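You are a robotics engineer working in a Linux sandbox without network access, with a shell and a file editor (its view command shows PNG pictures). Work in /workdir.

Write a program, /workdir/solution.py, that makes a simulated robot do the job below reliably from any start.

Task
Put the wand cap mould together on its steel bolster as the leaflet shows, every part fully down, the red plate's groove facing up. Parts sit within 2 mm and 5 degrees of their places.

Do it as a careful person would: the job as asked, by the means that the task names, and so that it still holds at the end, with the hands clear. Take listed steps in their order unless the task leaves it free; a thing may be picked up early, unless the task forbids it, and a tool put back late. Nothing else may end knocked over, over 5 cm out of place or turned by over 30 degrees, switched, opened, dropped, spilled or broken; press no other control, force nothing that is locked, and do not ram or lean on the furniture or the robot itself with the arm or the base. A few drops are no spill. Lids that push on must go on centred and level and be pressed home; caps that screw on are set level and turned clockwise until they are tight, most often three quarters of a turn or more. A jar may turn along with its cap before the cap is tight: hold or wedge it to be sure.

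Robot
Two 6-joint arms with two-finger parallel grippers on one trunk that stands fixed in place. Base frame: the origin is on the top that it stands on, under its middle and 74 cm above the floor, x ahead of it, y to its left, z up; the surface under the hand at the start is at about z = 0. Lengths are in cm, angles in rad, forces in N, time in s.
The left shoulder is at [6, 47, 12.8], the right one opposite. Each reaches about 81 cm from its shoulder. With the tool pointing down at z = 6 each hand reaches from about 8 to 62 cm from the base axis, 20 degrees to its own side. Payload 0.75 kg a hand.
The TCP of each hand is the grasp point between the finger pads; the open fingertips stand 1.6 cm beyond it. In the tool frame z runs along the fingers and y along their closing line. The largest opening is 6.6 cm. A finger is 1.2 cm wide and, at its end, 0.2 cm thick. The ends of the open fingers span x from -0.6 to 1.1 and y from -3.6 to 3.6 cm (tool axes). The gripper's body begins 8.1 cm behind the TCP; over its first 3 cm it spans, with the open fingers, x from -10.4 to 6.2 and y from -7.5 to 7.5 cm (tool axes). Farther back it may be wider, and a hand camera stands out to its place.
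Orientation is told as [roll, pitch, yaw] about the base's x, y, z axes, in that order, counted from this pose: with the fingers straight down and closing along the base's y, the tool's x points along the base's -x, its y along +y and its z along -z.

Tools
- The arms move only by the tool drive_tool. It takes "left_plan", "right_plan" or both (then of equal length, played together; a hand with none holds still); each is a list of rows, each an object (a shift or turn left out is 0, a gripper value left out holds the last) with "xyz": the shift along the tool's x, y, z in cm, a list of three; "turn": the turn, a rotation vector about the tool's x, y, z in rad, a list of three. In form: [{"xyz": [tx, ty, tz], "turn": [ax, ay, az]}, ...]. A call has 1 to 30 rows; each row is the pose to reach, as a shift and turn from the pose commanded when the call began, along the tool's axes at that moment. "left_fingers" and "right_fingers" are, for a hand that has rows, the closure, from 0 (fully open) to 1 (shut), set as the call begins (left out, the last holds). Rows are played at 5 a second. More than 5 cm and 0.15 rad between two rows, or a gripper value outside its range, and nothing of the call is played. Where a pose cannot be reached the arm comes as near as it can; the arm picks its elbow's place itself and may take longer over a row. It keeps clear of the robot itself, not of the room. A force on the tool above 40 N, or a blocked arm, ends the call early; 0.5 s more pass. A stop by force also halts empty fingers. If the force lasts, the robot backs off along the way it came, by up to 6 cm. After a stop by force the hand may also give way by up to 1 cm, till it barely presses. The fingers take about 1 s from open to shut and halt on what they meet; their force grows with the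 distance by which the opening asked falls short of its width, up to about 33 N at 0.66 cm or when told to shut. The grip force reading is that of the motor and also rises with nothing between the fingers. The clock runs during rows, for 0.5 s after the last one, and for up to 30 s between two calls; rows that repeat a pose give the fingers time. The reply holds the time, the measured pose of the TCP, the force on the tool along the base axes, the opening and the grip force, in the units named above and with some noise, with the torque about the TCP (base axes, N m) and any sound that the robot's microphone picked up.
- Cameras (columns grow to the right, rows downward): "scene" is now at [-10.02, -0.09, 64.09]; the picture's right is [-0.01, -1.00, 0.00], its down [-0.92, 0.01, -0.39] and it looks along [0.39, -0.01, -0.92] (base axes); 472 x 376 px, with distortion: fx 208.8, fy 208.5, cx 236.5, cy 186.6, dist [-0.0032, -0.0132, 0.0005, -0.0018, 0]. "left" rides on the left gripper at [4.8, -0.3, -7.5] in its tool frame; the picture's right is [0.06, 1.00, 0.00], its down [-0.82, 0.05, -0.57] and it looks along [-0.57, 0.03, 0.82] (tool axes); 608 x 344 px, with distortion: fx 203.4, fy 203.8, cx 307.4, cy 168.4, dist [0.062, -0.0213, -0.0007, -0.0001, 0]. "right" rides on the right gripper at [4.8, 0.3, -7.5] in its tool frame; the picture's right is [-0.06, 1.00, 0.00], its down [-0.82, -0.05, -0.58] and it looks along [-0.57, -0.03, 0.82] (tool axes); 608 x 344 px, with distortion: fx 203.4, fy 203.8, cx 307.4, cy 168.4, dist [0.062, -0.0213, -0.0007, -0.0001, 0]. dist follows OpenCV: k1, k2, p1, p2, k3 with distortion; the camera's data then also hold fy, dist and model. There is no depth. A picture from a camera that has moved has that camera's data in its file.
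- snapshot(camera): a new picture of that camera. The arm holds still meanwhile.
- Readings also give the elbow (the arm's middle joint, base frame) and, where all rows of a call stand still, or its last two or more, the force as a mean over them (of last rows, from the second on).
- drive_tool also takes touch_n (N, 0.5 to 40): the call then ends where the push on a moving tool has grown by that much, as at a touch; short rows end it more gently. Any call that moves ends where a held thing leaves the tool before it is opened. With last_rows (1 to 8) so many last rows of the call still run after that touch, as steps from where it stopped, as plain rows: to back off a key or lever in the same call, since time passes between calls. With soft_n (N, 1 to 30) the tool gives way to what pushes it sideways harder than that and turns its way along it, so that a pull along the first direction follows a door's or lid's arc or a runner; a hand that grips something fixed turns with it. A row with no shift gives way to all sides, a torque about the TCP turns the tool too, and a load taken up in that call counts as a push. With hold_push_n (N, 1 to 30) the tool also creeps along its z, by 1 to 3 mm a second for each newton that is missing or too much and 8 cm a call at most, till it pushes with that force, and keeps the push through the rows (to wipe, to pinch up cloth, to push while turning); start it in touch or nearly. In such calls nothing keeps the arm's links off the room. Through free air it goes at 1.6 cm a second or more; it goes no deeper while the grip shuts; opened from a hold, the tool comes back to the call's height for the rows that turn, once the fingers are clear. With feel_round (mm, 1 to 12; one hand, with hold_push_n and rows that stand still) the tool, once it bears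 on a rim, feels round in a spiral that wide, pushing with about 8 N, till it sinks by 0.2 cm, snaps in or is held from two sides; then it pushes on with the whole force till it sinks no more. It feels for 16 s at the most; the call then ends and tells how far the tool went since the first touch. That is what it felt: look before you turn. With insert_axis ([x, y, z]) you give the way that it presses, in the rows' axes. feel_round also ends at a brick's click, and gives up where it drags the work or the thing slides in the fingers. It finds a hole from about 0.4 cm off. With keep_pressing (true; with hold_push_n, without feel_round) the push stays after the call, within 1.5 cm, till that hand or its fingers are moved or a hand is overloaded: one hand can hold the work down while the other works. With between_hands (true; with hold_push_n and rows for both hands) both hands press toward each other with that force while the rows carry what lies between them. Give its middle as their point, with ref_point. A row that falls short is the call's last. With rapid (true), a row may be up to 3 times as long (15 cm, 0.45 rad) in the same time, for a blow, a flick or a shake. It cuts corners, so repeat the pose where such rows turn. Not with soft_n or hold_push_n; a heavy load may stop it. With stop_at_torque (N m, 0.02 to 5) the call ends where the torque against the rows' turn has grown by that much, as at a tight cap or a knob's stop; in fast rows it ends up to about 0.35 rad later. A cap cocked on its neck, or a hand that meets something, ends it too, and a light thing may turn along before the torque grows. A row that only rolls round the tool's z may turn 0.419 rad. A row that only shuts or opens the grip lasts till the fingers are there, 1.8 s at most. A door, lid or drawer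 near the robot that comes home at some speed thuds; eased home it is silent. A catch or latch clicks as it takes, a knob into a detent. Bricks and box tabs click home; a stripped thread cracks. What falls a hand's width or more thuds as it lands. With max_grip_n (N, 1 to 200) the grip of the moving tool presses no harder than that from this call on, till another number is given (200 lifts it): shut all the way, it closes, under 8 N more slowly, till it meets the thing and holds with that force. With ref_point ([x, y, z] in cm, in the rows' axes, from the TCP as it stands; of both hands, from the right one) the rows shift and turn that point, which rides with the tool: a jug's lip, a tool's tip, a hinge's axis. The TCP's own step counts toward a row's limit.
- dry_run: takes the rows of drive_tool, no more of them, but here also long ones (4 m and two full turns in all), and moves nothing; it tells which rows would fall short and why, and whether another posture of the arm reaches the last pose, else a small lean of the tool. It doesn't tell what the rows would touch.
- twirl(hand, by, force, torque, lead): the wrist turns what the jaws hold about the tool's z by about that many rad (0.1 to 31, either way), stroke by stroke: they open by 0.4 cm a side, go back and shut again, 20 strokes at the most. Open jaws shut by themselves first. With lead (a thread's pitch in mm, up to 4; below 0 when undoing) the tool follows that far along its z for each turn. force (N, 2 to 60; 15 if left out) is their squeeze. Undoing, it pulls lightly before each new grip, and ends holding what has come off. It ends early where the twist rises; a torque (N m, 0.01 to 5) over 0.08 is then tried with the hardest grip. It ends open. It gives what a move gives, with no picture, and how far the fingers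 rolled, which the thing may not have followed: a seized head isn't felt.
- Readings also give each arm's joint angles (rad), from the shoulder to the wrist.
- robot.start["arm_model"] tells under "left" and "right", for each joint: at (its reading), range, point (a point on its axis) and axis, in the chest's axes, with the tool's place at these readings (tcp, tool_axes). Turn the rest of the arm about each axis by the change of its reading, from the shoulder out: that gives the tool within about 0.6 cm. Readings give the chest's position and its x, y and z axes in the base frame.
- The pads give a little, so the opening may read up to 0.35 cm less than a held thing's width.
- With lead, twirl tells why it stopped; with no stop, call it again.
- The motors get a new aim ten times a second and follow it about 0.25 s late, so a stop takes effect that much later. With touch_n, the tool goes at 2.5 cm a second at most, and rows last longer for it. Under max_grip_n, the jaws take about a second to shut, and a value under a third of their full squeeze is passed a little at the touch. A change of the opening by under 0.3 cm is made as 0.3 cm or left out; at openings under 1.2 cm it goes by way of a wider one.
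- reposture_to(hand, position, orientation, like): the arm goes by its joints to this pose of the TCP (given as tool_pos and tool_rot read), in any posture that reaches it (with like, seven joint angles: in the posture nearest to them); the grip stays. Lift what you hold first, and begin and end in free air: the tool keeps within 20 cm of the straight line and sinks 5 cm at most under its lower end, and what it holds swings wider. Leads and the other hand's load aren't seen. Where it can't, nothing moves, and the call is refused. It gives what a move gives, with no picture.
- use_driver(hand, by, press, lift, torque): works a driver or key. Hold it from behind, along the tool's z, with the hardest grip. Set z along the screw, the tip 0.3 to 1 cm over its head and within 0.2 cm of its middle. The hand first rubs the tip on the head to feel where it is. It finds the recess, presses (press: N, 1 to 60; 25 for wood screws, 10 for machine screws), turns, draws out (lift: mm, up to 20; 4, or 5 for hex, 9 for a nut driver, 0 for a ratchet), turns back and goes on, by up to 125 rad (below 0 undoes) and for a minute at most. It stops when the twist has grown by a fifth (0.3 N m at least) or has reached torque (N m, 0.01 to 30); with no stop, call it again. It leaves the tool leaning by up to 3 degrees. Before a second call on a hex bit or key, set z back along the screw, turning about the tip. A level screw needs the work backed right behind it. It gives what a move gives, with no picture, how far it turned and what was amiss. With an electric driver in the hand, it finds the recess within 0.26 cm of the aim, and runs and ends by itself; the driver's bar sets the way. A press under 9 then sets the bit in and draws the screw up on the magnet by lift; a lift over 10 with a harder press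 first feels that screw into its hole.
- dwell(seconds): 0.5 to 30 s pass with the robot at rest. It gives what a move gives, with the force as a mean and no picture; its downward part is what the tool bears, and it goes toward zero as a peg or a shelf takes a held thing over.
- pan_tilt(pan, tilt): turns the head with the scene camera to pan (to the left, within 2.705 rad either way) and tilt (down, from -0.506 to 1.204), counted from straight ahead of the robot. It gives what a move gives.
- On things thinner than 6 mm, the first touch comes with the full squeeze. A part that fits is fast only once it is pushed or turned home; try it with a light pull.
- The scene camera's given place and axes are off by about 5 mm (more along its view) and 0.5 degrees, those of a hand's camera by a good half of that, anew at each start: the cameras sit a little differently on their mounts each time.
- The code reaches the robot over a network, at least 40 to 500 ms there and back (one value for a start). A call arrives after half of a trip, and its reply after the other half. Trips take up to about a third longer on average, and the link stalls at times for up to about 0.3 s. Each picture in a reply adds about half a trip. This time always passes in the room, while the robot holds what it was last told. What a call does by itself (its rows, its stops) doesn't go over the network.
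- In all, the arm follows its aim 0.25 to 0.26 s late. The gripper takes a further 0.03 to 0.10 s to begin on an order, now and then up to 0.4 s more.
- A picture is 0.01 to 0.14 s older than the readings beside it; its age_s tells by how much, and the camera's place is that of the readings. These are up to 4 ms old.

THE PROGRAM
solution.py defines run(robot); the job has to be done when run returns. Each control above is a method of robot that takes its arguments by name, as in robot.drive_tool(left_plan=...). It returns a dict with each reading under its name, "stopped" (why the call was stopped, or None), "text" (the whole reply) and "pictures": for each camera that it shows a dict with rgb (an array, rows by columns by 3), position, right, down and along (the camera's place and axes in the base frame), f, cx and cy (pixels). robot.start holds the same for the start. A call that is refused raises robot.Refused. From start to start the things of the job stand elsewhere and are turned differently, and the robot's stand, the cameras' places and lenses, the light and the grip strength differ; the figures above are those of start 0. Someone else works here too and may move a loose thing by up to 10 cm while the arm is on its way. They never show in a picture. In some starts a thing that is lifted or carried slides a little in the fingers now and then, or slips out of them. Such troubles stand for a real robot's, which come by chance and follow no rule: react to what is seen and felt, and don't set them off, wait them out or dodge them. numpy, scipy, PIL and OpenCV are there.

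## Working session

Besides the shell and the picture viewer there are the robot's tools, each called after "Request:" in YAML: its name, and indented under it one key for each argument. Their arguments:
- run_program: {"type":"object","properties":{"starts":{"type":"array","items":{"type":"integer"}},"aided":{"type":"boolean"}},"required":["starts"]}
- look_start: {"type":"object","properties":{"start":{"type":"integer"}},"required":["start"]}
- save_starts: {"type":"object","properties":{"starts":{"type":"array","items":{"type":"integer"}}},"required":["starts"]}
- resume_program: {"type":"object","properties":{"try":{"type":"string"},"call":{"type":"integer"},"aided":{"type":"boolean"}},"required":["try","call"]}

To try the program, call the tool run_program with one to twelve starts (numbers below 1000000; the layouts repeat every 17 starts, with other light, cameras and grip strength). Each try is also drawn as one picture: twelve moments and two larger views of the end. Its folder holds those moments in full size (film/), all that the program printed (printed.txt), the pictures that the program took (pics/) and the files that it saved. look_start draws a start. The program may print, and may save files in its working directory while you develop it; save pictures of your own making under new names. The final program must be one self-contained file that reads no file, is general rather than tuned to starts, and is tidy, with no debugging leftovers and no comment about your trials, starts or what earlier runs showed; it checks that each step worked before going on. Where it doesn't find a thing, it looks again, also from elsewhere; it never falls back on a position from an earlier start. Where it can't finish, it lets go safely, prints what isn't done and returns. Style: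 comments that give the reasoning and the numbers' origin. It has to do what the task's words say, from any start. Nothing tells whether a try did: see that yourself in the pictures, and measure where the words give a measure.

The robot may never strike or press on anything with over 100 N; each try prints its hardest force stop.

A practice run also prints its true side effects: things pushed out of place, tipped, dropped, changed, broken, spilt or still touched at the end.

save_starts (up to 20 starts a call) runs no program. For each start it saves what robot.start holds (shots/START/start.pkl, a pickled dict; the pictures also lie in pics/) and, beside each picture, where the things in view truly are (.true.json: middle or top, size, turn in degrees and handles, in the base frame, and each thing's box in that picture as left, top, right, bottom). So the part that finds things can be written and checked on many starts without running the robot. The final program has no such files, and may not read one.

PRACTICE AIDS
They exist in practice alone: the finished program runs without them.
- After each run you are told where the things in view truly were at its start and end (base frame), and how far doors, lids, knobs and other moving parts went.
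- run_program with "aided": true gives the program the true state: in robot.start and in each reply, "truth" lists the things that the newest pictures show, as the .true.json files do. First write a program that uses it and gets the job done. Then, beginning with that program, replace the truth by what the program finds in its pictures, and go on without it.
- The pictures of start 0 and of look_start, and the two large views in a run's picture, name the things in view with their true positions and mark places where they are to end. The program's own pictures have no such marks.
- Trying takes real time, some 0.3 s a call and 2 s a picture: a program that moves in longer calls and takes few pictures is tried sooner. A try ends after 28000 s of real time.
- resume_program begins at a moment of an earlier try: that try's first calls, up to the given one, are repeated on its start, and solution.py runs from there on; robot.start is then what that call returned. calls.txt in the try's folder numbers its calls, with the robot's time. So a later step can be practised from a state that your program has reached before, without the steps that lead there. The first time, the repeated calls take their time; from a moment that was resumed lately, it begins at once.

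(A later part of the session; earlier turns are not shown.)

```bash
cd /workdir; cat src/p0_head.py src/p1_shapes.py src/p4_world.py
```

```text
"""Assembles the wand cap mould on its bolster, in the order of the leaflet.

The arms' own readings are off by up to 1 cm and 6 degrees, while the parts fit within half a
millimetre.  So the program measures with the cameras: it fits the known shapes of the things to
the edges in its pictures, learns each arm's errors from these fits, and before every insertion
finds both the held part and its seat in one picture.  Lengths are in cm, angles in rad.
"""
import itertools
import math
from functools import cached_property

import cv2
import numpy as np
from scipy.spatial import ConvexHull
from scipy.spatial.transform import Rotation

DEG = math.pi / 180


class Trouble(Exception):
    """A step did not work out; the caller looks again and decides how to go on."""


class NoWay(Trouble):
    """No clear way was found for an arm, which therefore has not moved."""


# ----------------------------------------------------------------------------------------------
# Rigid motions, as 4 x 4 matrices
# ----------------------------------------------------------------------------------------------

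def frame(rotation, position=(0, 0, 0)):
    T = np.eye(4)
    T[:3, :3], T[:3, 3] = rotation, position
    return T


def shift(x=0.0, y=0.0, z=0.0):
    return frame(np.eye(3), (x, y, z))


def turn(axis, angle):
    i, j = {'x': (1, 2), 'y': (2, 0), 'z': (0, 1)}[axis]
    T = np.eye(4)
    T[i, i] = T[j, j] = math.cos(angle)
    T[j, i], T[i, j] = math.sin(angle), -math.sin(angle)
    return T


def lying_at(x, y, z, yaw):
    return shift(x, y, z) @ turn('z', yaw)


def inverse(T):
    return frame(T[:3, :3].T, -T[:3, :3].T @ T[:3, 3])


def moved(T, points):
    return np.asarray(points) @ T[:3, :3].T + T[:3, 3]


def motion(step):
    """The motion of a 6-vector: a shift, then a rotation vector."""
    return frame(cv2.Rodrigues(np.array(step[3:], float))[0], step[:3])


def step_of(T):
    return np.r_[T[:3, 3], Rotation.from_matrix(T[:3, :3]).as_rotvec()]


def yaw_of(T):
    return math.atan2(T[1, 0], T[0, 0])


def tilt_of(T):
    return math.acos(np.clip(T[2, 2], -1, 1))


def length(v):
    return float(np.linalg.norm(v))


def unit(v):
    return v / (np.linalg.norm(v, axis=-1, keepdims=True) + 1e-12)


# ----------------------------------------------------------------------------------------------
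# Shapes.  Each has its origin in the middle of its underside and z up, as it sits in the mould.
# The sizes were measured in close-up pictures of the hand cameras.
# ----------------------------------------------------------------------------------------------

class Solid:
    """A convex body, for telling what hides an edge and how near the hand comes to a thing."""

    def __init__(self, corners):
        self.corners = np.array(corners, float)
        self.hull = ConvexHull(self.corners)
        self.planes = np.unique(self.hull.equations.round(5), axis=0)
        self.middle = self.corners.mean(0)
        self.radius = np.linalg.norm(self.corners - self.middle, axis=1).max()

    def heights(self, points):
        return points @ self.planes[:, :3].T + self.planes[:, 3]

    def distance(self, points):
        return self.heights(points).max(-1)

    def hides(self, eye, points, margin):
        """Which of the rays from the eye to the points pass through the body, grown by margin."""
        a, b = self.heights(eye) - margin, self.heights(points) - margin
        t = a / (a - b + 1e-12)
        enter = np.where(a > 0, np.where(b > 0, 2, t), 0).max(1)
        leave = np.where((a <= 0) & (b > 0), t, 1).min(1)
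        return enter < leave

    def skin(self, pitch):
        """Points on the surface, about pitch apart."""
        points = [self.corners]
        for a, b, c in self.corners[self.hull.simplices]:
            n = int(max(length(a - b), length(b - c), length(c - a)) / pitch * 1.5) + 1
            points.append([(a * i + b * j + c * (n - i - j)) / n
                           for i in range(n + 1) for j in range(n + 1 - i)])
        points = np.vstack(points)
        cells = np.unique(np.round(points / pitch), axis=0, return_index=True)[1]
        return np.vstack([self.corners, points[cells]])


def block(xs, ys, zs):
    return Solid(list(itertools.product(xs, ys, zs)))


def drum(profile):
    angles = np.arange(16) * math.pi / 8
    return Solid([(r * math.cos(a), r * math.sin(a), z) for r, z in profile for a in angles])


def line(a, b, pitch=0.3):
    """Edge points as rows of position and direction."""
    a, b = np.array(a, float), np.array(b, float)
    n = max(2, round(length(b - a) / pitch))
    return np.c_[a + np.outer((np.arange(n) + 0.5) / n, b - a), np.tile(unit(b - a), (n, 1))]


def circle(x, y, z, r, n=24):
    c, s = np.cos(np.arange(n) * 2 * math.pi / n), np.sin(np.arange(n) * 2 * math.pi / n)
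    return np.c_[x + r * c, y + r * s, np.full(n, z), -s, c, np.zeros(n)]


class Slab:
    """A plate or block with holes (x, y, radius of the visible rim, its depth under the top)."""
    round, sunk = False, 0.0

    def __init__(self, name, tone, size, holes=(), mass=0.0, hold=0.0, rails=()):
        self.name, self.tone, self.mass, self.hold = name, tone, mass, hold
        x, y, self.height = size[0] / 2, size[1] / 2, size[2]
        self.width = size[1]
        self.solids = [block((-x, x), (-y, y), (0, self.height))] + [block((-x, x), ys, (0, RAIL_TOP)) for ys in rails]
        self.skin = self.solids[0].skin(0.9)
        self.parts = [(self, np.eye(4), [])]        # all edges lie in the top, so it hides none of them
        corners = [(-x, -y, self.height), (x, -y, self.height), (x, y, self.height), (-x, y, self.height)]
        self.outline = np.vstack([line(corners[i - 1], corners[i]) for i in range(4)]
                                 + [circle(u, v, self.height - d, r, 16) for u, v, r, d in holes])
        round_about = np.array([(u, v) for u in (-1, -0.6, -0.2, 0.2, 0.6, 1) for v in (-1, -0.5, 0, 0.5, 1)
                                if max(abs(u), abs(v)) == 1])
        self.face, self.outer = (np.c_[round_about * (x + d, y + d), np.full(len(round_about), self.height)] for d in (-0.8, 0.9))

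    def edges(self, eye):
        return self.outline


class Turned:
    """A turned part: its outer profile as convex pieces of (radius, height), and its sharp rims.
    A rounded shoulder shows only where it forms the outline.  face is a radius at which its top
    shows its tone; tilts are the ways in which it can rest, in degrees; plain is how well the
    edges of a picture usually agree with its own."""
    round = True

    def __init__(self, name, tone, pieces, rims, face, tilts, plain, mass, hold, shoulder=None, sunk=0.0):
        self.name, self.tone, self.plain, self.mass, self.hold, self.sunk = name, tone, plain, mass, hold, sunk
        self.width = 2 * max(r for r, z in pieces[-1])
        self.height = pieces[-1][-1][1]
        self.radius = max(r for piece in pieces for r, z in piece)
        self.solids = [drum(piece) for piece in pieces]
        self.skin = np.vstack([solid.skin(0.6) for solid in self.solids])
        self.parts = [(self, np.eye(4), [(solid, np.eye(4)) for solid in self.solids])]
        self.rims = np.vstack([circle(0, 0, z, r, 20 + 4 * round(3 * r)) for r, z in rims])
        self.shoulder = circle(0, 0, shoulder[1], shoulder[0], 32) if shoulder else np.zeros((0, 6))
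        self.walls = [(r0, z0, z1) for piece in pieces for (r0, z0), (r1, z1) in zip(piece, piece[1:]) if r0 == r1]
        self.face = circle(0, 0, self.height, face, 12)[:, :3]
        self.rests = [list(self.attitudes(tilt * DEG)) for tilt in tilts]

    def attitudes(self, tilt):
        """Poses at this tilt, in all directions, with the middle over the origin and the lowest
        point at z = 0; each with that lowest point."""
        pose = turn('y', tilt) @ shift(z=-self.height / 2)
        corners = moved(pose, np.vstack([solid.corners for solid in self.solids]))
        foot = corners[corners[:, 2] < corners[:, 2].min() + 0.1].mean(0)
        count = 1 + int(math.sin(tilt) * max(16, 4.5 * self.height))
        for yaw in np.arange(count) * 2 * math.pi / count:
            lift = lying_at(0, 0, -corners[:, 2].min(), yaw)
            yield lift @ pose, moved(lift, foot)

    def edges(self, eye):
        """The rims, and the lines along which the walls turn away from the eye."""
        rim = self.shoulder[:, :2]
        found, away = [self.rims, self.shoulder[((eye[:2] - rim) * rim).sum(1) < 0]], math.hypot(eye[0], eye[1])
        for r, z0, z1 in self.walls:
            if away > 1.3 * r:
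                pitch = 0.15 * length(eye) / away       # foreshortened walls get fewer points
                for side in (-1, 1):
                    a = math.atan2(eye[1], eye[0]) + side * math.acos(r / away)
                    x, y = r * math.cos(a), r * math.sin(a)
                    found.append(line((x, y, z0), (x, y, z1), pitch))
        return np.vstack(found)


class Stack:
    """Shapes that are fitted as one: parts lists each with its place and with what may hide it."""

    def __init__(self, placed):
        self.parts = [(shape, place, [(solid, where) for other, where in placed for solid in other.solids
                                      if where is not place or shape.round]) for shape, place in placed]


POSTS, CORES = (-6.8, 6.8), (-3.9, -1.3, 1.3, 3.9)      # the holes along the mould's middle line
POCKETS = [(x, y) for y in (3.0, -3.6) for x in (-10.8, -5.6, -0.4, 4.8)]
POCKET_FLOOR, RAIL_TOP = 0.6, 1.6                       # in the rack, and on the plates' board


def row(xs, radius, depth=0.1):
    return [(x, 0, radius, depth) for x in xs]


# A tone is a surface's brightness, red against green and blue against green, as logarithms and
# less those of the mat; so taken, they hardly change with the light or the camera.
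STEEL, BRASS, BLACK = (0.35, 0.42, 0.14), (-0.1, 0.6, -0.5), (-0.55, 0.36, 0.2)
BOLSTER = Slab('bolster', (0.1, 0.43, 0.18), (19, 8.4, 2.4), row(POSTS, 0.85) + row(CORES, 1.05))
GOLD = Slab('gold plate', (-0.1, 0.68, -0.83), (16.6, 5.4, 1.0), row(POSTS, 0.66) + row(CORES, 0.84), 0.2, 0.95)
SILVER = Slab('silver plate', STEEL, (16.6, 5.4, 2.2), row(POSTS, 0.98, 0) + row(CORES, 0.87), 0.4, 1.4)
RED = Slab('red plate', (-0.7, 1.62, 0.03), (16.6, 5.4, 1.0), row(POSTS, 0.66), 0.2, 0.95)
BLUE = Slab('blue plate', (-0.42, -0.26, 0.69), (16.6, 5.4, 1.4), row(POSTS, 0.66) + row([0], 0.57), 0.3, 1.05)
RACK = Slab('rack', (0.68, 0.48, 0.09), (29, 13, 1.4),
            [(x, y, 1.06 if y < 0 else 0.95, 0) for x, y in POCKETS] + [(10.1, -3.6, 0.62, 0)])
BOARD = Slab('board', (0.0, 0.8, -0.25), (33, 18, 0.8), rails=[(-5.9, -4.9), (4.9, 5.9)])
LEAFLET = Slab('leaflet', (0.6, 0.47, 0.12), (42, 29.7, 0.3))
PIN = Turned('core pin', STEEL, [[(1, 0), (1, 1.55)], [(0.8, 1.55), (0.8, 4.3), (0.62, 4.5)]],
             [(1, 0.05), (1, 1.55), (0.8, 1.56), (0.8, 4.3), (0.62, 4.5)], 0.35, (0, 94.5), 0.6, 0.08, 3.3)
PILLAR = Turned('guide pillar', STEEL, [[(0.8, 0), (0.8, 1.45)], [(0.6, 1.45), (0.6, 6.5), (0.39, 7)]],
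                [(0.8, 0.05), (0.8, 1.45), (0.6, 1.46), (0.39, 7)], 0.2, (0, 92.3), 0.56, 0.07, 5.3, shoulder=(0.6, 6.5))
BUSH = Turned('guide bush', BRASS, [[(0.85, 0), (0.85, 2.14)]],
              [(0.63, 0.01), (0.85, 0.05), (0.85, 2.13), (0.63, 2.13)], 0.74, (0, 90), 0.76, 0.02, 1.8, sunk=2.2)
SPRUE = Turned('sprue bush', BLACK, [[(0.5, 0), (0.5, 1.3)], [(1.18, 1.3), (1.18, 2.75)]],
               [(0.5, 0.01), (1.18, 1.3), (1.18, 2.73)], 0.85, (0, 63, 90, 180), 0.8, 0.06, 2.25, sunk=1.3)
RING = Turned('locating ring', STEEL, [[(2.36, 0), (2.36, 1.17)]],
              [(2.36, 0.05), (2.35, 1.15), (1.24, 1.15)], 1.8, (0, 16, 32), 0.76, 0.1, 1.0)
KIT = {PILLAR: 2, PIN: 4, GOLD: 1, SILVER: 1, BUSH: 2, RED: 1, BLUE: 1, SPRUE: 1, RING: 1}


class Thing:
    """One thing in the room, with its pose in the base frame; sure once a hand camera has seen it."""

    def __init__(self, shape, pose, sure=True):
        self.shape, self.pose, self.sure = shape, pose, sure

    def middle(self):
        return moved(self.pose, (0, 0, self.shape.height / 2))

    def bodies(self):
        return [(solid, self.pose) for solid in self.shape.solids]


# The gripper in the tool frame, from the robot's description and from pictures of the fingers.
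# A finger's y counts outward from its pad.
OPEN = 6.6
TIP = 1.6
PINCH = np.array([0.42, 0, 0.9])        # the middle of the pads' last 1.5 cm, where things are held
FINGER_TIP = [(0.98, 0.02, 1.6), (-0.11, 0.02, 1.68), (0.96, 0.23, 1.44), (-0.11, 0.23, 1.68),
              (1.95, 0.55, -3.6), (1.95, 2.39, -3.53), (-1.84, 0.5, -3.17), (-1.84, 2.39, -3.2)]
FINGER_ROOT = [(x, y, z) for y in (0.65, 2.8) for x, z in
               ((1.95, -3.6), (2.6, -4.3), (2.9, -5.2), (2.2, -8.1), (-2.7, -8.1), (-2.6, -5.33), (-1.84, -3.2))]
FINGERS = {side: [Solid(np.array(piece) * (1, side, 1)) for piece in (FINGER_TIP, FINGER_ROOT)] for side in (-1, 1)}
PALM = [block((-2.9, 2.4), (-7.5, 7.5), (-11, -8.1)),           # the fingers' rail
        block((2.4, 6.3), (-2.3, 2.3), (-11, -7.2)),            # the hand camera
        block((-10.4, -2.9), (-2.4, 2.4), (-14, -8.3)),         # the housing opposite to it
        block((-3.5, 3.5), (-3.5, 3.5), (-24, -11))]            # the hand, up to the wrist
FINGER_SKIN = np.vstack([FINGERS[1][0].skin(0.35), FINGERS[1][1].skin(0.8)])
PALM_SKIN = np.vstack([solid.skin(1.1) for solid in PALM])


class FingerEdges:
    """The edges of the open fingers that stand out against the table in the hand's own camera."""
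    LINES = [((0.99, 0.29, 1.29), (1.75, 1.96, -2.54)), ((0.43, 0.02, 1.68), (-0.01, 0.02, 1.68)),
             ((-0.2, 0.04, 1.44), (-1.84, 0.5, -3.17)), ((-1.84, 0.5, -3.17), (-2.51, 0.68, -5.11))]

    def __init__(self):
        self.parts = [(self, np.eye(4), [])]

    def edges(self, eye):
        ends = np.array(self.LINES) + (0, OPEN / 2, 0)
        return np.vstack([line(*(pair * (1, side, 1)), 0.15) for pair in ends for side in (-1, 1)])


def finger_bodies(tool, opening):
    return [(solid, tool @ shift(y=side * opening / 2)) for side in FINGERS for solid in FINGERS[side]]


def finger_skin(opening):
    one = FINGER_SKIN + (0, opening / 2, 0)
    return np.vstack([one, one * (1, -1, 1)])


def clearance(points, bodies):
    """The least distance from the points to the bodies, counted up to 5 cm."""
    least = 5.0
    low, high = points.min(0), points.max(0)
    for solid, pose in bodies:
        middle = moved(pose, solid.middle)
        if length(middle - np.clip(middle, low, high)) - solid.radius < least:
            near = points[((points - middle) ** 2).sum(1) < (solid.radius + max(least, 0)) ** 2]
            if len(near):
                least = min(least, solid.distance(moved(inverse(pose), near)).min())
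    return least


# ----------------------------------------------------------------------------------------------
# Calibration
# ----------------------------------------------------------------------------------------------

class Calibration:
    """Finds the arms' errors and the places of the flat things that best explain all sightings."""

    def __init__(self, arms):
        self.arms, self.sightings = list(arms), []
        self.marks = {}         # thing -> the Thing that stands for it where it lay when it was sighted

    def count(self, arm):
        return sum(sighting[0] is arm for sighting in self.sightings)

    def add(self, arm, view, thing, found):
        mark = self.marks.setdefault(thing, Thing(thing.shape, thing.pose))
        # No single picture is trusted beyond 0.3 mm and 0.1 degrees: the model is no better.
        covariance = np.linalg.inv(found.information + 1e-3 * np.eye(6)) + np.diag([0.03] * 3 + [0.002] * 3) ** 2
        self.sightings.append((arm, arm.q, arm.load, mark, inverse(view.pose) @ found.pose, np.linalg.inv(covariance)))

    def forget(self, thing):
        self.marks.pop(thing, None)

    def solve(self):
        marks = list(dict.fromkeys(sighting[3] for sighting in self.sightings))
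        n = len(ERROR_SIZES)
        first = n * len(self.arms)
        for _ in range(3):
            H = np.diag(np.r_[np.tile(ERROR_SIZES, len(self.arms)), np.tile([1.0, 1.0, 0.05], len(marks))] ** -2)
            g = np.r_[np.concatenate([-arm.errors / ERROR_SIZES ** 2 for arm in self.arms]), np.zeros(3 * len(marks))]
            for k, (arm, q, load, mark, seen, weight) in enumerate(self.sightings):
                camera, twists = arm.camera(q, load)
                pose = camera @ seen
                miss = step_of(inverse(pose) @ mark.pose)
                J = np.zeros((6, len(g)))
                a, m = n * self.arms.index(arm), first + 3 * marks.index(mark)
                J[:3, a:a + n] = ((twists[:, :3] + np.cross(twists[:, 3:], pose[:3, 3])) @ pose[:3, :3]).T
                J[3:, a:a + n] = (twists[:, 3:] @ pose[:3, :3]).T
                J[[0, 1, 5], [m, m + 1, m + 2]] = -1
                weight = weight / math.sqrt(1 + miss @ weight @ miss / 12)      # a wrong fit must not rule
                H += J.T @ weight @ J
                g += J.T @ weight @ miss
            step = np.linalg.solve(H, g)
            for k, arm in enumerate(self.arms):
                arm.errors += step[n * k:n * k + n]
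            for mark, (x, y, yaw) in zip(marks, step[first:].reshape(-1, 3)):
                mark.pose = mark.pose @ lying_at(x, y, 0, yaw)
        for thing, mark in self.marks.items():
            thing.pose = mark.pose
```

```bash
cd /workdir; cat src/p5_plan.py
```

```text
# ----------------------------------------------------------------------------------------------
# Planning: what stands in the way, how to get somewhere, where to look from, how to grip
# ----------------------------------------------------------------------------------------------

TABLE = (block((-60, 120), (-120, 120), (-5, 0)), np.eye(4))
# The trunk with its foot, and round each shoulder the room that the robot's guard keeps free.
ROBOT = [(drum([(6, 0), (6, 2), (3.5, 3), (3.5, 60)]), np.eye(4))] + [
    (drum([(10.5, 0), (10.5, 17)]), shift(6, y)) for y in (-47, 47)]
FOREARM_SKIN = np.vstack([circle(0, 0, -z, 3.2, 8)[:, :3] for z in np.arange(-3, 16, 2.0)])
HOVER = 4.5         # the open hand takes its last look this far above its grip


def opening_for(shape):
    return min(OPEN, shape.width + 1.4)


def hand_hold(shape, around, lean, deeper=0.0):
    """The tool's pose in the frame of the shape that it grips."""
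    return tool_at(0, 0, shape.hold, around, lean) @ shift(*-PINCH) @ shift(z=deeper)


class Planner:
    def __init__(self, robot):
        self.arms = [Arm(robot, 'right'), Arm(robot, 'left')]
        self.things = []
        self.screens = []       # bodies that stand in the way but are never fitted

    def bodies(self, *but):
        held = [arm.held for arm in self.arms]
        return [body for thing in self.things if thing not in but and thing not in held for body in thing.bodies()]

    def hand_points(self, arm, q, opening, grip=None, shape=None):
        frames = arm.foot() @ arm.chain(arm.true_angles(q, arm.load))
        skin = [PALM_SKIN, finger_skin(opening)] + ([] if grip is None else [moved(grip, shape.skin)])
        return np.vstack([moved(frames[-1], np.vstack(skin)), moved(frames[3], FOREARM_SKIN)])

    def room(self, arm, q, opening, *but):
        """The empty hand's clearance at these joint angles."""
        return clearance(self.hand_points(arm, q, opening), self.bodies(*but) + self.screens + ROBOT + [TABLE])

    # Travelling

    def routes(self, arm, goal):
        """Joint paths to the goal that keep clear of things, the lowest and shortest first:
        straight up, across, and straight down."""
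        bodies = self.bodies() + self.screens + [TABLE]

        def points(q):
            return self.hand_points(arm, q, arm.opening, arm.grip, arm.held and arm.held.shape)

        def raised(q, height):
            rise = max(0.0, height - points(q)[:, 2].min())
            above = arm.angles_for(shift(z=rise) @ arm.tool(q))
            return above if leeway(above) > 0 else q - (0, rise / 50, 0, 0, 0, 0)

        def leg(a, b):
            count = max(np.abs(b - a).max() / 0.09, length((arm.tool(a) - arm.tool(b))[:3, 3]) / 2.5)
            shares = (1 - np.cos(np.linspace(0, math.pi, int(1.3 * count) + 3)[1:])) / 2
            return [a + (b - a) * share for share in shares] if count > 0.05 else []

        def clear(path, room):
            return all(clearance(P, bodies) > room and clearance(P, ROBOT) > -0.5 for P in map(points, path[::2]))

        end = arm.angles_for(goal)
        leaving, arriving = (min(1.8, 0.7 * clearance(points(q), bodies) - 0.1) for q in (arm.q, end))
        if length((arm.tool() - goal)[:3, 3]) < 9 and np.abs(end - arm.q).max() < 0.7:
            if clear(leg(arm.q, end), min(leaving, arriving)):
                yield leg(arm.q, end) + [end]
        # A loose part that has not been seen stands 4.5 cm high at most, so crossings stay above that.
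        for height, inward in (6.5, 0), (10, 0), (10, 0.5), (14, 0), (14, 1), (20, 1):
            a, b = raised(arm.q, height), raised(end, height)
            middle = raised((a + b) / 2 + inward * np.array([0, -0.35, 0.5, 0, -0.15, 0]), height)
            across = leg(a, b) if length(middle - (a + b) / 2) < 0.02 else leg(a, middle) + leg(middle, b)
            if leeway(middle) > -0.01 and clear(across, 1.8) and clear(leg(arm.q, a), leaving) and clear(leg(b, end), arriving):
                yield leg(arm.q, a) + across + leg(b, end) + [end]

    def in_the_way(self, arm):
        return length((arm.tool() - self.rest(arm))[:3, 3]) > 6

    def travel(self, arm, goal):
        for other in self.arms:
            if other is not arm and self.in_the_way(other):
                self.drive(other, self.rest(other))
        self.drive(arm, goal)

    def park(self):
        for arm in self.arms:
            if self.in_the_way(arm):
                self.drive(arm, self.rest(arm))

    def drive(self, arm, goal):
        for path in itertools.islice(self.routes(arm, goal), 3):
            if arm.can_follow(path):
                return arm.follow(path)
        raise NoWay(f'no clear way for the {arm.side} arm')

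    @staticmethod
    def rest(arm):
        """Where an arm waits, out of the other's way and of the scene camera's view of the table."""
        return tool_at(24, -56 * arm.mirror, 22, -0.4 * arm.mirror)

    # Looking

    def vantage(self, arm, point, distance, slant, bearing, around):
        """A tool pose from which the camera sees the point, that far off and about that far from
        straight above, and much of the points around it.  bearing is the wanted way to the camera."""
        options = []
        # The fingers cover the sides of the picture's lower half.
        rays = unit(np.array([(0, -0.1, 1), (0, -0.42, 1), (-0.55, -0.4, 1), (0.55, -0.4, 1)])) @ arm.mount[:3, :3].T
        for yaw, lean, ray in itertools.product(np.arange(-180, 180, 20) * DEG, np.array([-30, -18, -5, 10, 25]) * DEG, rays):
            tool = tool_at(0, 0, 0, yaw, lean)
            way = tool[:3, :3] @ ray
            tool[:3, 3] = point - distance * way - tool[:3, :3] @ arm.mount[:3, 3]
            q = arm.angles_for(tool)
            if leeway(q) > 0.03:
                cost = 6 * abs(math.acos(-way[2]) - slant) + 1.5 * unit(way[:2]) @ bearing + 2 * max(0, 0.9 - q[2])
                options.append((cost + 0.4 * np.abs(q - arm.q).max() - 5 * arm.preview(q).visible(around, ()).mean(), tool, q))
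        for cost, tool, q in sorted(options, key=lambda option: option[0]):
            points = self.hand_points(arm, q, arm.opening)
            if points[:, 2].min() > 5.5 and clearance(points, self.bodies() + self.screens + ROBOT) > 1.6:
                return tool
        raise NoWay(f'the {arm.side} hand has no place to look from')

    # Gripping

    def reach_cost(self, arm, thing, tool, opening, rise, margin=0.15):
        """What speaks against bringing the hand straight down to this pose; None if it cannot be.
        Plans are made with more margin than is asked when they are carried out."""
        low, high = arm.angles_for(tool), arm.angles_for(shift(z=rise) @ tool)
        if min(leeway(low), leeway(high)) < 0.2 * margin - 0.02 or abs(low[5] - high[5]) > 1:
            return None
        if self.room(arm, low, opening, thing) < margin - 0.07:
            return None
        # The fingertips end just above what the thing rests on; what counts is the room beside them.
        room = min(self.room(arm, low + (high - low) * up / rise, opening, thing) for up in (0.8, 0.5 * rise, rise))
        if room < margin:
            return None
        return (3 * max(0, 0.9 - room) + 2 * max(0, 1.15 - min(low[2], high[2]))
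                + 2 * max(0, 0.2 - min(leeway(low), leeway(high))) + 0.05 * abs(low[5]))

    def picks(self, arm, thing, lean):
        """The cheapest way to grip the thing at this lean to its axis, as (cost, hand_hold)."""
        shape, found = thing.shape, []
        level = math.atan2(thing.pose[2, 1], thing.pose[2, 0])      # turned so, the fingers close level
        for around in level + np.arange(0, 360, 15) * DEG if shape.round else (0, math.pi):
            for deeper in (0, -0.2, -0.4, -0.55):
                hold = hand_hold(shape, around, lean, deeper)
                tool = thing.pose @ hold
                if tool[2, 2] > -0.58 or abs(tool[2, 1]) > (0.45 if shape.width > 4 else 0.13):
                    break
                cost = self.reach_cost(arm, thing, tool, opening_for(shape), HOVER)
                if cost is not None:
                    found.append((cost - 2 * deeper + 3 * abs(tool[2, 1]), hold))
                    break
                if leeway(arm.angles_for(tool)) < 0.01:
                    break
        return min(found, key=lambda option: option[0], default=None)

    def puts(self, arm, thing, grip, goal, rise, margin=0.15):
        """The cheapest of the goal's equal turns about its axis, as (cost, pose)."""
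        shape, found = thing.shape, []
        turns = np.arange(0, 360, 15) * DEG if shape.round else (0, math.pi)
        for pose in (goal @ turn('z', angle) for angle in turns):
            tool = pose @ inverse(grip)
            if tool[2, 2] < -0.58 and abs(tool[2, 1]) < 0.2:
                # A part may be let go a little above its place, where the fingers would touch down first.
                lift = max(0.0, goal[2, 3] + shape.sunk + 0.2 - moved(tool, FINGER_TIP[:2])[:, 2].min())
                cost = self.reach_cost(arm, thing, shift(z=lift) @ tool, min(OPEN, shape.width + 0.9), max(rise - lift, 2), margin)
                if cost is not None:
                    found.append((cost, pose))
        return min(found, key=lambda option: option[0], default=None)

    def transfer(self, thing, goal, rise):
        """The best (arm, hand_hold) that takes the thing from where it is to the goal, or None."""
        found = []
        upright = tilt_of(thing.pose) < 50 * DEG and tilt_of(goal) < 50 * DEG
        # From -12 degrees the camera sees a held part from nearly above, and still sees its lower
        # end.  The flat ring shows how it is tilted only to a slanting look.
        best = 8 if thing.shape is RING else -12
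        leans = sorted((-44, -35, -27, -20, -12, -4, 8, 16, 26, 36, 45), key=lambda lean: abs(lean - best)) if upright else range(-175, 180, 5)
        for arm, lean in itertools.product(self.arms, np.array(leans) * DEG):
            cost = 1.5 * abs(lean - best * DEG) * upright + 0.01 * length((thing.pose - arm.shoulder)[:2, 3])
            if found and cost > min(option[0] for option in found):
                continue
            pick = self.picks(arm, thing, lean)
            put = pick and self.puts(arm, thing, inverse(pick[1]), goal, rise)
            if put:
                found.append((cost + pick[0] + put[0], arm, pick[1]))
        return min(found, key=lambda option: option[0])[1:] if found else None
```

```bash
cd /workdir; cat src/p6_find.py
```

```text
# ----------------------------------------------------------------------------------------------
# Finding things
# ----------------------------------------------------------------------------------------------

MAT = np.array(list(itertools.product(np.arange(0, 57, 2.0), np.arange(-56, 57, 2.0), [1.8])))
SIGHT = 36          # farther off than this, a part is under 12 pixels wide in a hand camera
# The leaflet leans back on a stand, facing the robot; its origin is the middle of its lower edge.
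LEAFLET_LEAN = shift(z=0.8) @ turn('x', 59 * DEG) @ shift(y=14.85)
LEAFLET_STAND = Solid([(x, y, z) for x in (-21, 21) for y, z in ((0, 0), (19.2, 0), (19.2, 26.5), (11.6, 26.5))])


def nearness(point, radius):
    return np.exp(-0.5 * ((MAT[:, :2] - point[:2]) ** 2).sum(1) / radius ** 2)


def is_level(pose):
    return tilt_of(pose) < 1e-4


def loose_fit(shape, pose, play):
    """The stiffness for a part that rests about there, give or take play cm along the table."""
    about = inverse(pose) @ shift(*moved(pose, (0, 0, shape.height / 2)))
    if shape is RING or not shape.round or 8 * DEG < tilt_of(pose) < 82 * DEG:      # these may lean on something
        return spread([play, play, 0.3, 0.06, 0.06, 0.05], about)
    return spread([play, play, 0.12, 0.006, 0.006, 0.15], about)


class Finder(Planner):
    def __init__(self, robot):
        super().__init__(robot)
        self.robot = robot
        self.calibration = Calibration(self.arms)
        self.bolster = None
        self.overview = None        # the table as it was before the step in hand
        self.last_seen = None       # where a part was before it went missing
        self.finds = []             # where parts were taken to be during the step in hand

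    def slabs(self):
        held = [arm.held for arm in self.arms]
        return [thing for thing in self.things if not thing.shape.round and thing not in held]

    def missing(self):
        return [shape for shape in KIT if sum(thing.shape is shape for thing in self.things) < KIT[shape]]

    def lose(self, thing):
        self.things.remove(thing)
        self.calibration.forget(thing)
        self.last_seen = thing.middle()

    def survey(self):
        for arm in self.arms:
            arm.anchor()
        self.scan_table([LEAFLET, RACK, BOLSTER, RED, GOLD, BLUE, SILVER, BOARD], [0.8])
        self.bolster = next((thing for thing in self.things if thing.shape is BOLSTER), None)
        if self.bolster is None or not self.screens:
            raise Trouble('the bolster and the leaflet were not both found')
        for arm in self.arms[::-1]:
            self.calibrate(arm)
        self.find_missing()

    # The big things

    def glance(self, pan=0.0):
        """A picture of the whole table, with the arms out of it."""
        self.park()
        self.robot.pan_tilt(pan=pan, tilt=1.166)
        picture = self.robot.snapshot(camera='scene')['pictures']['scene']
        note('scene')
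        return View(picture, camera_pose(picture))

    def scan_table(self, shapes, heights, least_score=0.8):
        """Finds big things with the scene camera, to about 2 cm; plates at about these heights.
        True matches score from 0.95 to 1.6.  What it does not find, it looks for again with the head turned."""
        for pan in (0, 0.4, -0.4):
            if shapes:
                view = self.glance(pan)
                shapes = [shape for shape in shapes if not self.scan_for(view, shape, heights, least_score)]

    def scan_for(self, view, shape, heights, least_score):
        likeness = view.likeness(shape.tone)
        # What is known is not looked at again; the board shows only between the plates on it.
        known = [body for thing in self.slabs() if thing.shape is not BOARD for body in thing.bodies()]
        likeness[view.silhouette(known + self.screens)] = 0.5 * (shape is BOARD)
        attitudes = [LEAFLET_LEAN] if shape is LEAFLET else [shift(z=z) for z in (heights if shape.mass else [0])]
        yaws = np.arange(-120, -59, 2) if shape is LEAFLET else np.arange(-180, 180 if shape is RACK else 0, 3)
        score, pose = max((scan(view, shape, likeness, attitude, yaws * DEG) for attitude in attitudes), key=lambda found: found[0])
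        note('scan', shape.name, score, pose)
        if score < least_score:
            return False
        pose = fit([view], shape, pose, spread([1, 1, 0.01, 0.001, 0.001, 0.05]), (), (2, 1.5, 1.5)).pose
        if shape is LEAFLET:
            self.screens = [(LEAFLET_STAND, pose @ inverse(LEAFLET_LEAN))]
        else:
            self.things.append(Thing(shape, lying_at(*pose[:2, 3], pose[2, 3] * bool(shape.mass), yaw_of(pose)), sure=False))
        return True

    def sight(self, arm):
        """Takes a picture, measures the slabs in it, and calibrates the arm by those that lie level."""
        view = arm.look()
        for thing in sorted(self.slabs(), key=lambda t: t is not self.bolster):
            shape, others, count = thing.shape, self.bodies(thing), self.calibration.count(arm)
            stands_firm = shape in (BOLSTER, RACK) or thing.sure and is_level(thing.pose) and shape is not BOARD
            if not stands_firm and (count < 4 or thing.sure) or length((view.pose - thing.pose)[:3, 3]) > SIGHT:
                continue
            if len(view.edges(shape, thing.pose, others)) < 0.4 * len(shape.outline):
                continue
            # The first sighting may be 45 px off, by 6 degrees and 1 cm of the readings.
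            rough = count < 3 or not thing.sure
            leans = (-7, 0, 7) if shape in KIT and not stands_firm else (0,)
            heights = (0,) if shape is BOARD else (-1, 0, 1)
            variants = [lying_at(0, 0, z, yaw * DEG) @ turn('y', lean * DEG)
                        for z in heights for yaw in (-4, 0, 4) for lean in leans] if rough else [np.eye(4)]
            # Too little of the board's outline shows to tell its height and tilt, but it lies on the mat.
            stiffness = spread([2, 2, 0.1, 0.004, 0.004, 0.1] if shape is BOARD else [2, 2, 2, 0.1, 0.1, 0.1])
            found = search(view, shape, thing.pose, stiffness, others, 45 if count < 2 else 22 if rough else 14, variants)
            note('fit', 'cal', shape.name, found.pose, found.support, step_of(inverse(thing.pose) @ found.pose))
            # A fit that is off by a hole's pitch reaches 0.65, one that mistakes a plate's lean 0.8.
            if found.support > (0.7 if shape is BOARD else 0.75 if stands_firm else 0.85) and found.count > 70:
                thing.sure = True
                if stands_firm:
                    self.calibration.add(arm, view, thing, found)
                    self.calibration.solve()
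                    view = arm.view_of(view.picture)
                else:
                    thing.pose = self.settled(found.pose)
        for thing in self.slabs():
            for x, y in view.pixels(moved(thing.pose, view.edges(thing.shape, thing.pose, self.bodies(thing))[:, :3])):
                cv2.circle(view.explained, (round(x), round(y)), 2, 1, -1)
        return view

    @staticmethod
    def settled(pose):
        """A slab that seems to lie about level on the mat or on the board's rails does so exactly."""
        for z in (0, RAIL_TOP):
            if tilt_of(pose) < 2.5 * DEG and abs(pose[2, 3] - z) < 0.5:
                return lying_at(*pose[:2, 3], z, yaw_of(pose))
        return pose

    def calibrate(self, arm):
        """Seven views of the bolster, in postures as different as the job will need; once more,
        from higher up, if they do not show it well."""
        stands = [((-3, -3, 16), 0, -10), ((0, 0, 14), -45, -25), ((0, 0, 13), -80, -25), ((0, -5, 12), -75, -18),
                  ((-5, -4, 14), 30, 0), ((-3, -10, 14), 80, 0), ((-9, -8, 15), 0, 5)]
        for rise in (0, 3):
            for (x, y, z), yaw, lean in stands:
                x, y = self.bolster.pose[:2, 3] + (x, y * arm.mirror)
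                tool = tool_at(x, y, z + rise, yaw * arm.mirror * DEG, lean * DEG)
                q = arm.angles_for(tool)
                if leeway(q) > 0.03 and self.room(arm, q, OPEN) > 3:
                    self.travel(arm, tool)
                    self.sight(arm)
            if self.calibration.count(arm) >= 4:
                return
        raise Trouble(f'the {arm.side} camera does not make out the bolster')

    def examine(self, plate):
        """Measures a plate that went missing, from three sides."""
        arm, views = self.arms[int(plate.pose[1, 3] > 0)], []
        for bearing in plate.pose[:2, 1], -plate.pose[:2, 1], plate.pose[:2, 0]:
            around = moved(plate.pose, plate.shape.outer)
            self.travel(arm, self.vantage(arm, plate.middle() * (1, 1, 0) + (0, 0, 4), 23, 25 * DEG, bearing, around))
            views.append(arm.look())
        found = self.propped(plate, views)
        note('fit', 'examine', plate.shape.name, found.pose, found.support, step_of(inverse(plate.pose) @ found.pose), found.count)
        if found.support > 0.55 and found.count > 150:
            plate.pose, plate.sure = self.settled(found.pose), True

    def propped(self, plate, views):
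        """A plate that was dropped may lean both ways, which a single picture does not tell.  So each
        view makes guesses at all tilts, and the one wins that most edges of all views agree with."""
        shape, others, stiffness, fits = plate.shape, self.bodies(plate), spread([3, 3, 3, 0.3, 0.3, 0.2]), []
        places = [lying_at(*plate.pose[:2, 3], z, yaw_of(plate.pose) + yaw * DEG) for z in (1, 3.5, 6.5) for yaw in (-8, 0, 8)]
        for view, lean, roll in itertools.product(views, (-28, -14, 0, 14, 28), (-18, 0, 18)):
            starts = [place @ turn('y', lean * DEG) @ turn('x', roll * DEG) for place in places]
            guess = search(view, shape, starts[4], stiffness, others, 45, inverse(starts[4]) @ starts).pose
            fits.append(fit(views, shape, guess, stiffness, others, (12, 8, 5, 3, 2, 2)))
        return max(fits, key=lambda f: f.support * f.count)

    # The small parts

    def sweep(self, worth):
        """Yields views of the mat.  worth tells for each point of MAT how much a look at it is
        worth; it fades with each view that shows the point, so a second look comes from elsewhere."""
        stands, shown, bodies = [], [], self.bodies() + self.screens + ROBOT
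        for arm, x, y, yaw in itertools.product(self.arms, (12, 21, 30, 39, 48), range(-54, 4, 8), (-90, -45, 0, 45, 90, 135)):
            tool = tool_at(x, y * arm.mirror, 17, yaw * arm.mirror * DEG, -22 * DEG)
            q = arm.angles_for(tool)
            if leeway(q) > 0.05 and q[2] > 0.8 and self.room(arm, q, OPEN) > 3:
                view = arm.preview(q)
                near = np.linalg.norm(MAT - view.pose[:3, 3], axis=1) < SIGHT - 3
                corners = MAT[near, None] + np.array([(-1, -1, 0), (1, -1, 4), (1, 1, 0), (-1, 1, 4)])
                near[near] = view.visible(corners.reshape(-1, 3), ()).reshape(-1, 4).all(1)
                near[near] = view.visible(MAT[near] + (0, 0, 1.5), bodies) if near.any() else False
                stands.append((arm, tool))
                shown.append(near)
        shown = np.array(shown, float)
        while (gains := shown @ worth).max() > 3:
            ways = np.array([length((arm.tool() - tool)[:3, 3]) + 10 * length((arm.tool() - tool)[:3, 0]) for arm, tool in stands])
            busy = np.array([any(self.in_the_way(other) for other in self.arms if other is not arm) for arm, tool in stands])
            best = np.argmax(gains / (40 + ways + 120 * busy))
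            arm, tool = stands[best]
            seen, shown[best] = shown[best] > 0, 0
            try:
                self.travel(arm, tool)
            except NoWay:
                continue
            worth[seen] *= 0.12
            yield self.sight(arm)

    def floor(self, shape, foot, upright):
        """The height on which a part stands whose lowest point is over foot."""
        top = 0.0
        for thing in self.slabs():
            x, y, _ = moved(inverse(thing.pose), foot)
            if thing.shape is RACK and upright and shape.radius < 1.1 and any(math.hypot(x - u, y - v) < 1.6 for u, v in POCKETS):
                return POCKET_FLOOR
            for solid in thing.shape.solids:
                if solid.distance(np.array([x, y, solid.middle[2]])) < 0:
                    top = max(top, moved(thing.pose, (x, y, solid.corners[:, 2].max()))[2])
        return top

    def resting(self, view, pixel, shape, attitude, foot):
        """The pose of a part that rests in this attitude with its middle at the pixel."""
        middle, floor = moved(attitude, (0, 0, shape.height / 2))[2], RAIL_TOP
        for _ in range(2):
            floor = self.floor(shape, view.ground(pixel, floor + middle)[0] + foot, is_level(attitude))
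        return shift(*view.ground(pixel, floor + middle)[0, :2], floor) @ attitude

    def rests_at(self, view, pixel, shape):
        """For each way in which a part can rest near the pixel, the pose that matches the picture best."""
        for attitudes in shape.rests:
            best = 0.24, None, None
            place = self.resting(view, pixel, shape, *attitudes[0]) @ inverse(attitudes[0][0])
            for attitude in attitudes:
                edges = view.edges(shape, place @ attitude[0], ())[::2]
                if len(edges) > 12:
                    score, offset = view.best_shift(*view.trace(edges, place @ attitude[0]), 14)
                    best = max(best, (score, attitude, offset), key=lambda option: option[0])
            if best[1] is not None:
                pose = self.resting(view, pixel + best[2], shape, *best[1])
                yield search(view, shape, pose, loose_fit(shape, pose, 1), (), 3).pose

    def guesses(self, view, area):
        """The missing parts that the view may show near these points of the mat, at knots of edges
        that have their tone."""
        knots = view.knots()
        if not len(knots):
            return []
        points = view.ground(knots, 1.5)
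        known = view.silhouette([body for thing in self.things if thing.shape.round for body in thing.bodies()] + self.screens + ROBOT)
        knots = knots[(np.linalg.norm(points - view.pose[:3, 3], axis=1) < SIGHT) & ~known[knots[:, 1], knots[:, 0]]
                      & (np.linalg.norm(points[:, None] - area, axis=2).min(1) < 4)]
        found = []
        for shape in (shape for shape in self.missing() if shape.round):
            like = cv2.dilate(cv2.blur(view.likeness(shape.tone), (3, 3)), np.ones((21, 21)))
            found += [(shape, pose) for knot in knots if like[knot[1], knot[0]] > 0.25 for pose in self.rests_at(view, knot, shape)]
        return found

    def merit(self, shape, pose, views, *but):
        """How well the views show such a part there, and the widest angle between those that have
        it in sight.  A true part gets about 1; holes, hoses and their plugs stay under 0.75.  Polished
        flanks may mirror the mat and show no edge, but then the part's tone stands out."""
        racks = [thing for thing in self.things if thing.shape is RACK]     # its pockets show what stands in them
        others, total, ways, contrasts = self.bodies(*but, *racks) + self.screens + ROBOT, np.zeros((2, 4)), [], []
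        for view in views:
            if length((view.pose - pose)[:3, 3]) < SIGHT + 2:
                share = view.agreement(shape, pose, others)
                total += share
                if share[1].sum() > 15:
                    ways.append(unit((view.pose - pose)[:3, 3]))
                    contrasts.append(view.contrast(shape, pose))
        parallax = math.acos(min([a @ b for a, b in itertools.combinations(ways, 2)] + [1]))
        return (total[0] / (total[1] + 4)).mean() / shape.plain + 0.5 * max(0, np.mean(contrasts or 0)), parallax

    def leaning(self, shape, pose, views):
        """A part that was dropped may lean on something.  Returns the pose, of any tilt, on which
        the views agree, if they do so clearly better than on the given one."""
        middle, others = moved(pose, (0, 0, shape.height / 2)), self.bodies() + self.screens
        views = [view for view in views if length(view.pose[:3, 3] - middle) < SIGHT][-6:]
        tips = [np.zeros(3)] + [0.45 * np.array([math.cos(a), math.sin(a), 0]) for a in np.arange(6) * math.pi / 3]
        best = self.merit(shape, pose, views)[0] + 0.2, pose
        for start in (shift(*middle) @ motion(np.r_[0, 0, 0, tip]) @ shift(*-middle) @ pose for tip in tips):
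            found = fit(views, shape, start, spread([0.5] * 3 + [0.2] * 3, shift(z=shape.height / 2)), others, (6, 4, 3, 2)).pose
            best = max(best, (self.merit(shape, found, views)[0], found), key=lambda option: option[0])
        upside_down = shape is BUSH and best[1][2, 2] < -0.1        # its two ends are alike
        return best[1] @ shift(z=shape.height) @ turn('x', math.pi) if upside_down else best[1]

    def choose(self, guesses, album, worth, least_merit, least_parallax):
        """Takes the best guesses that views from different sides bear out, asks for another view
        where one is lacking, and returns the guesses that are worth keeping, the best first."""
        rated, kept, claimed = [], [], []
        for shape, pose in (guess for guess in guesses if guess[0] in self.missing()):
            merit, parallax = self.merit(shape, pose, album)
            # A place that has already led to nothing counts for less each time.
            rated.append((merit - 0.1 * sum(length(find - Thing(shape, pose).middle()) < 2 for find in self.finds), parallax, shape, pose))
        # Of rivals for one place the best one rules, and standing is likelier than lying.
        for merit, parallax, shape, pose in sorted(rated, key=lambda guess: 0.15 * math.sin(tilt_of(guess[3])) - guess[0]):
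            thing, axis = Thing(shape, pose), moved(pose, np.outer((0.2, 0.5, 0.8), (0, 0, shape.height)))
            known = [body for other in self.things if other.shape in KIT for body in other.bodies()]
            if merit < 0.5 or shape not in self.missing() or clearance(axis, known) < 0.2:
                continue
            note('guess', shape.name, pose, merit, parallax)
            kept.append((shape, pose))
            if merit > least_merit - 0.08 and clearance(axis, claimed) > 0.3:
                claimed += thing.bodies()
                if parallax < least_parallax:
                    np.maximum(worth, 8 * nearness(thing.middle(), 1.5), out=worth)
                elif merit > least_merit:
                    self.things.append(thing)
                    self.finds.append(thing.middle())
        return kept[:40]

    def hunt(self, worth, least_merit):
        """Sweeps where worth says, till every part is known and measured.  If none is plainly
        found, the best guesses are taken, down to least_merit."""
        album, guesses, area = [], [], MAT[worth > 0]
        for view in self.sweep(worth):
            album = album[-24:] + [view]
            guesses = self.choose(guesses + self.guesses(view, area), album, worth, 0.78, 25 * DEG)
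            doubtful = [thing for thing in self.things if thing.shape in KIT and not thing.sure]
            if not doubtful and not any(shape.round for shape in self.missing()):
                return
            for thing in doubtful:
                np.maximum(worth, 0.5 * nearness(thing.middle(), 5), out=worth)
        self.choose(guesses + [(shape, self.leaning(shape, pose, album)) for shape, pose in guesses[:5]], album, worth, least_merit, 0)

    def changes(self):
        """Round which points of MAT the table looks otherwise than before this step.  A part makes a
        difference of 0.3 or more, the camera's grain one of under 0.1."""
        view = self.glance()
        difference = np.linalg.norm(cv2.GaussianBlur(view.log - self.overview.log, (0, 0), 1.2), axis=2)
        return view.sample(cv2.dilate(difference, np.ones((7, 7))), view.pixels(MAT)[None])[0] > 0.17

    def find_missing(self):
        """Looks for what is missing of the kit: first where it was and where the table has changed,
        and then all over the mat."""
        plates = [shape for shape in self.missing() if not shape.round]
        near = np.zeros(len(MAT)) if self.last_seen is None else nearness(self.last_seen, 7)
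        if plates:
            self.scan_table(plates, [0.8, 3.5, 6.5], 0.55)      # a leaning plate scores less
            for thing in [thing for thing in self.things if thing.shape in plates]:
                self.examine(thing)
        elif self.overview:
            self.hunt(60.0 * (self.changes() | (near > 0.95)), 0.58)
        if plates or self.missing():
            self.hunt(1 + 30 * near, 0.78)

    def free_spots(self, thing):
        """Places on the bare mat with room all round, in easy reach and near the thing."""
        bodies, spots = self.bodies(thing) + self.screens + ROBOT, []
        bare = cv2.erode(self.overview.likeness((0, 0, 0)), np.ones((11, 11)))       # free of hoses too
        for x, y in itertools.product(np.arange(13, 42, 2.0), np.arange(-48, 49, 2.0)):
            points = moved(shift(x, y), thing.shape.skin[::3])
            room = clearance(points, bodies)
            if room > 2 and self.overview.sample(bare, self.overview.pixels(points * (1, 1, 0))[None]).min() > 0.2:
                spots.append((0.03 * length(thing.pose[:2, 3] - (x, y)) - room + 0.1 * max(0, 19 - x), x, y))
        chosen = []
        for cost, x, y in sorted(spots):
            if all(math.hypot(x - u, y - v) > 5 for u, v in chosen):
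                chosen.append((x, y))
        return chosen[:8]

    # Close looks

    def refit(self, view, thing):
        """The thing's pose in a close view.  From afar it may have been seen the wrong way round,
        or it may have toppled since; that is believed if many more edges match."""
        shape, poses, others, fits = thing.shape, [thing.pose], self.bodies(thing), []
        variants = [np.eye(4)] if shape is not RING else [
            turn(axis, angle * DEG) for axis, angle in (('x', 0), ('x', -8), ('x', 8), ('y', -8), ('y', 8))]
        if shape.round and shape is not RING:
            poses += self.rests_at(view, view.pixels(thing.middle()), shape)
        if abs(thing.pose[2, 2]) < 0.5:
            poses.append(shift(*thing.middle()) @ turn('z', math.pi) @ shift(*-thing.middle()) @ thing.pose)
        for pose in poses:
            stiffness = loose_fit(shape, pose, 0.6)
            first = search(view, shape, pose, stiffness, others, 14, variants)
            # A highlight and a shadow beside it can pass for the outline, so fits from all round compete.
            fits.append(max([first] + [fit([view], shape, pose, stiffness, others, start=shift(x, y) @ first.pose)
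                                       for x, y in ((0.5, 0), (0, 0.5), (-0.5, 0), (0, -0.5))], key=lambda f: f.support))
        return max(fits, key=lambda f: f.support + 0.15 * (f is fits[0]))

    def relocate(self, arm, thing):
        """Finds the thing again from close by; someone may have moved it meanwhile."""
        view, shape = arm.look(), thing.shape
        found = self.refit(view, thing)
        merit = max(found.support, self.merit(shape, found.pose, [view], thing)[0] if shape.round else 0)
        note('fit', 'pre', shape.name, found.pose, found.support, step_of(inverse(thing.pose) @ found.pose), merit)
        if merit < 0.55:        # from so near, a part scores over 0.6 and an empty place under 0.45
            self.lose(thing)
            raise Trouble(f'the {shape.name} is not where it was')
        self.calibration.forget(thing)
        thing.pose = found.pose
        return view

    def see_grip(self, arm, view):
        """How the held thing sits in the fingers.  It seldom slides or swings there unless it was
        pressed on a rim; else that is believed only if many more edges match."""
        shape = arm.held.shape
        if not arm.holds():
            raise Trouble(f'the {shape.name} has slipped out of the fingers')
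        pinch, expected, others = inverse(arm.grip) @ shift(*PINCH), arm.tool() @ arm.grip, self.bodies()
        found = search(view, shape, expected, spread([0.15, 0.04, 0.15, 0.01, 0.06 if shape is RING else 0.02, 0.01], pinch), others, 5)
        if found.support < 0.7 or arm.jolted:
            swing = 0 if shape is SPRUE else 24     # its stem is hidden, and a dark disc shows no tilt
            swings = [pinch @ shift(z=z) @ turn('y', angle * DEG) @ inverse(pinch) for angle in range(-swing, swing + 1, 6) for z in (-0.5, 0, 0.5)]
            slid = search(view, shape, expected, spread([0.5, 0.04, 0.5, 0.01, 0.01 * (1 + swing), 0.01], pinch), others, 12, swings)
            note('fit', 'slid', shape.name, slid.pose, slid.support, step_of(inverse(expected @ pinch) @ slid.pose @ pinch))
            if slid.support > 0.4 and slid.support * slid.count > (found.support + (0.03 if arm.jolted else 0.15)) * found.count:
                found = slid
        note('fit', 'grip', shape.name, found.pose, found.support, step_of(inverse(expected @ pinch) @ found.pose @ pinch))
        return inverse(arm.tool()) @ found.pose
```

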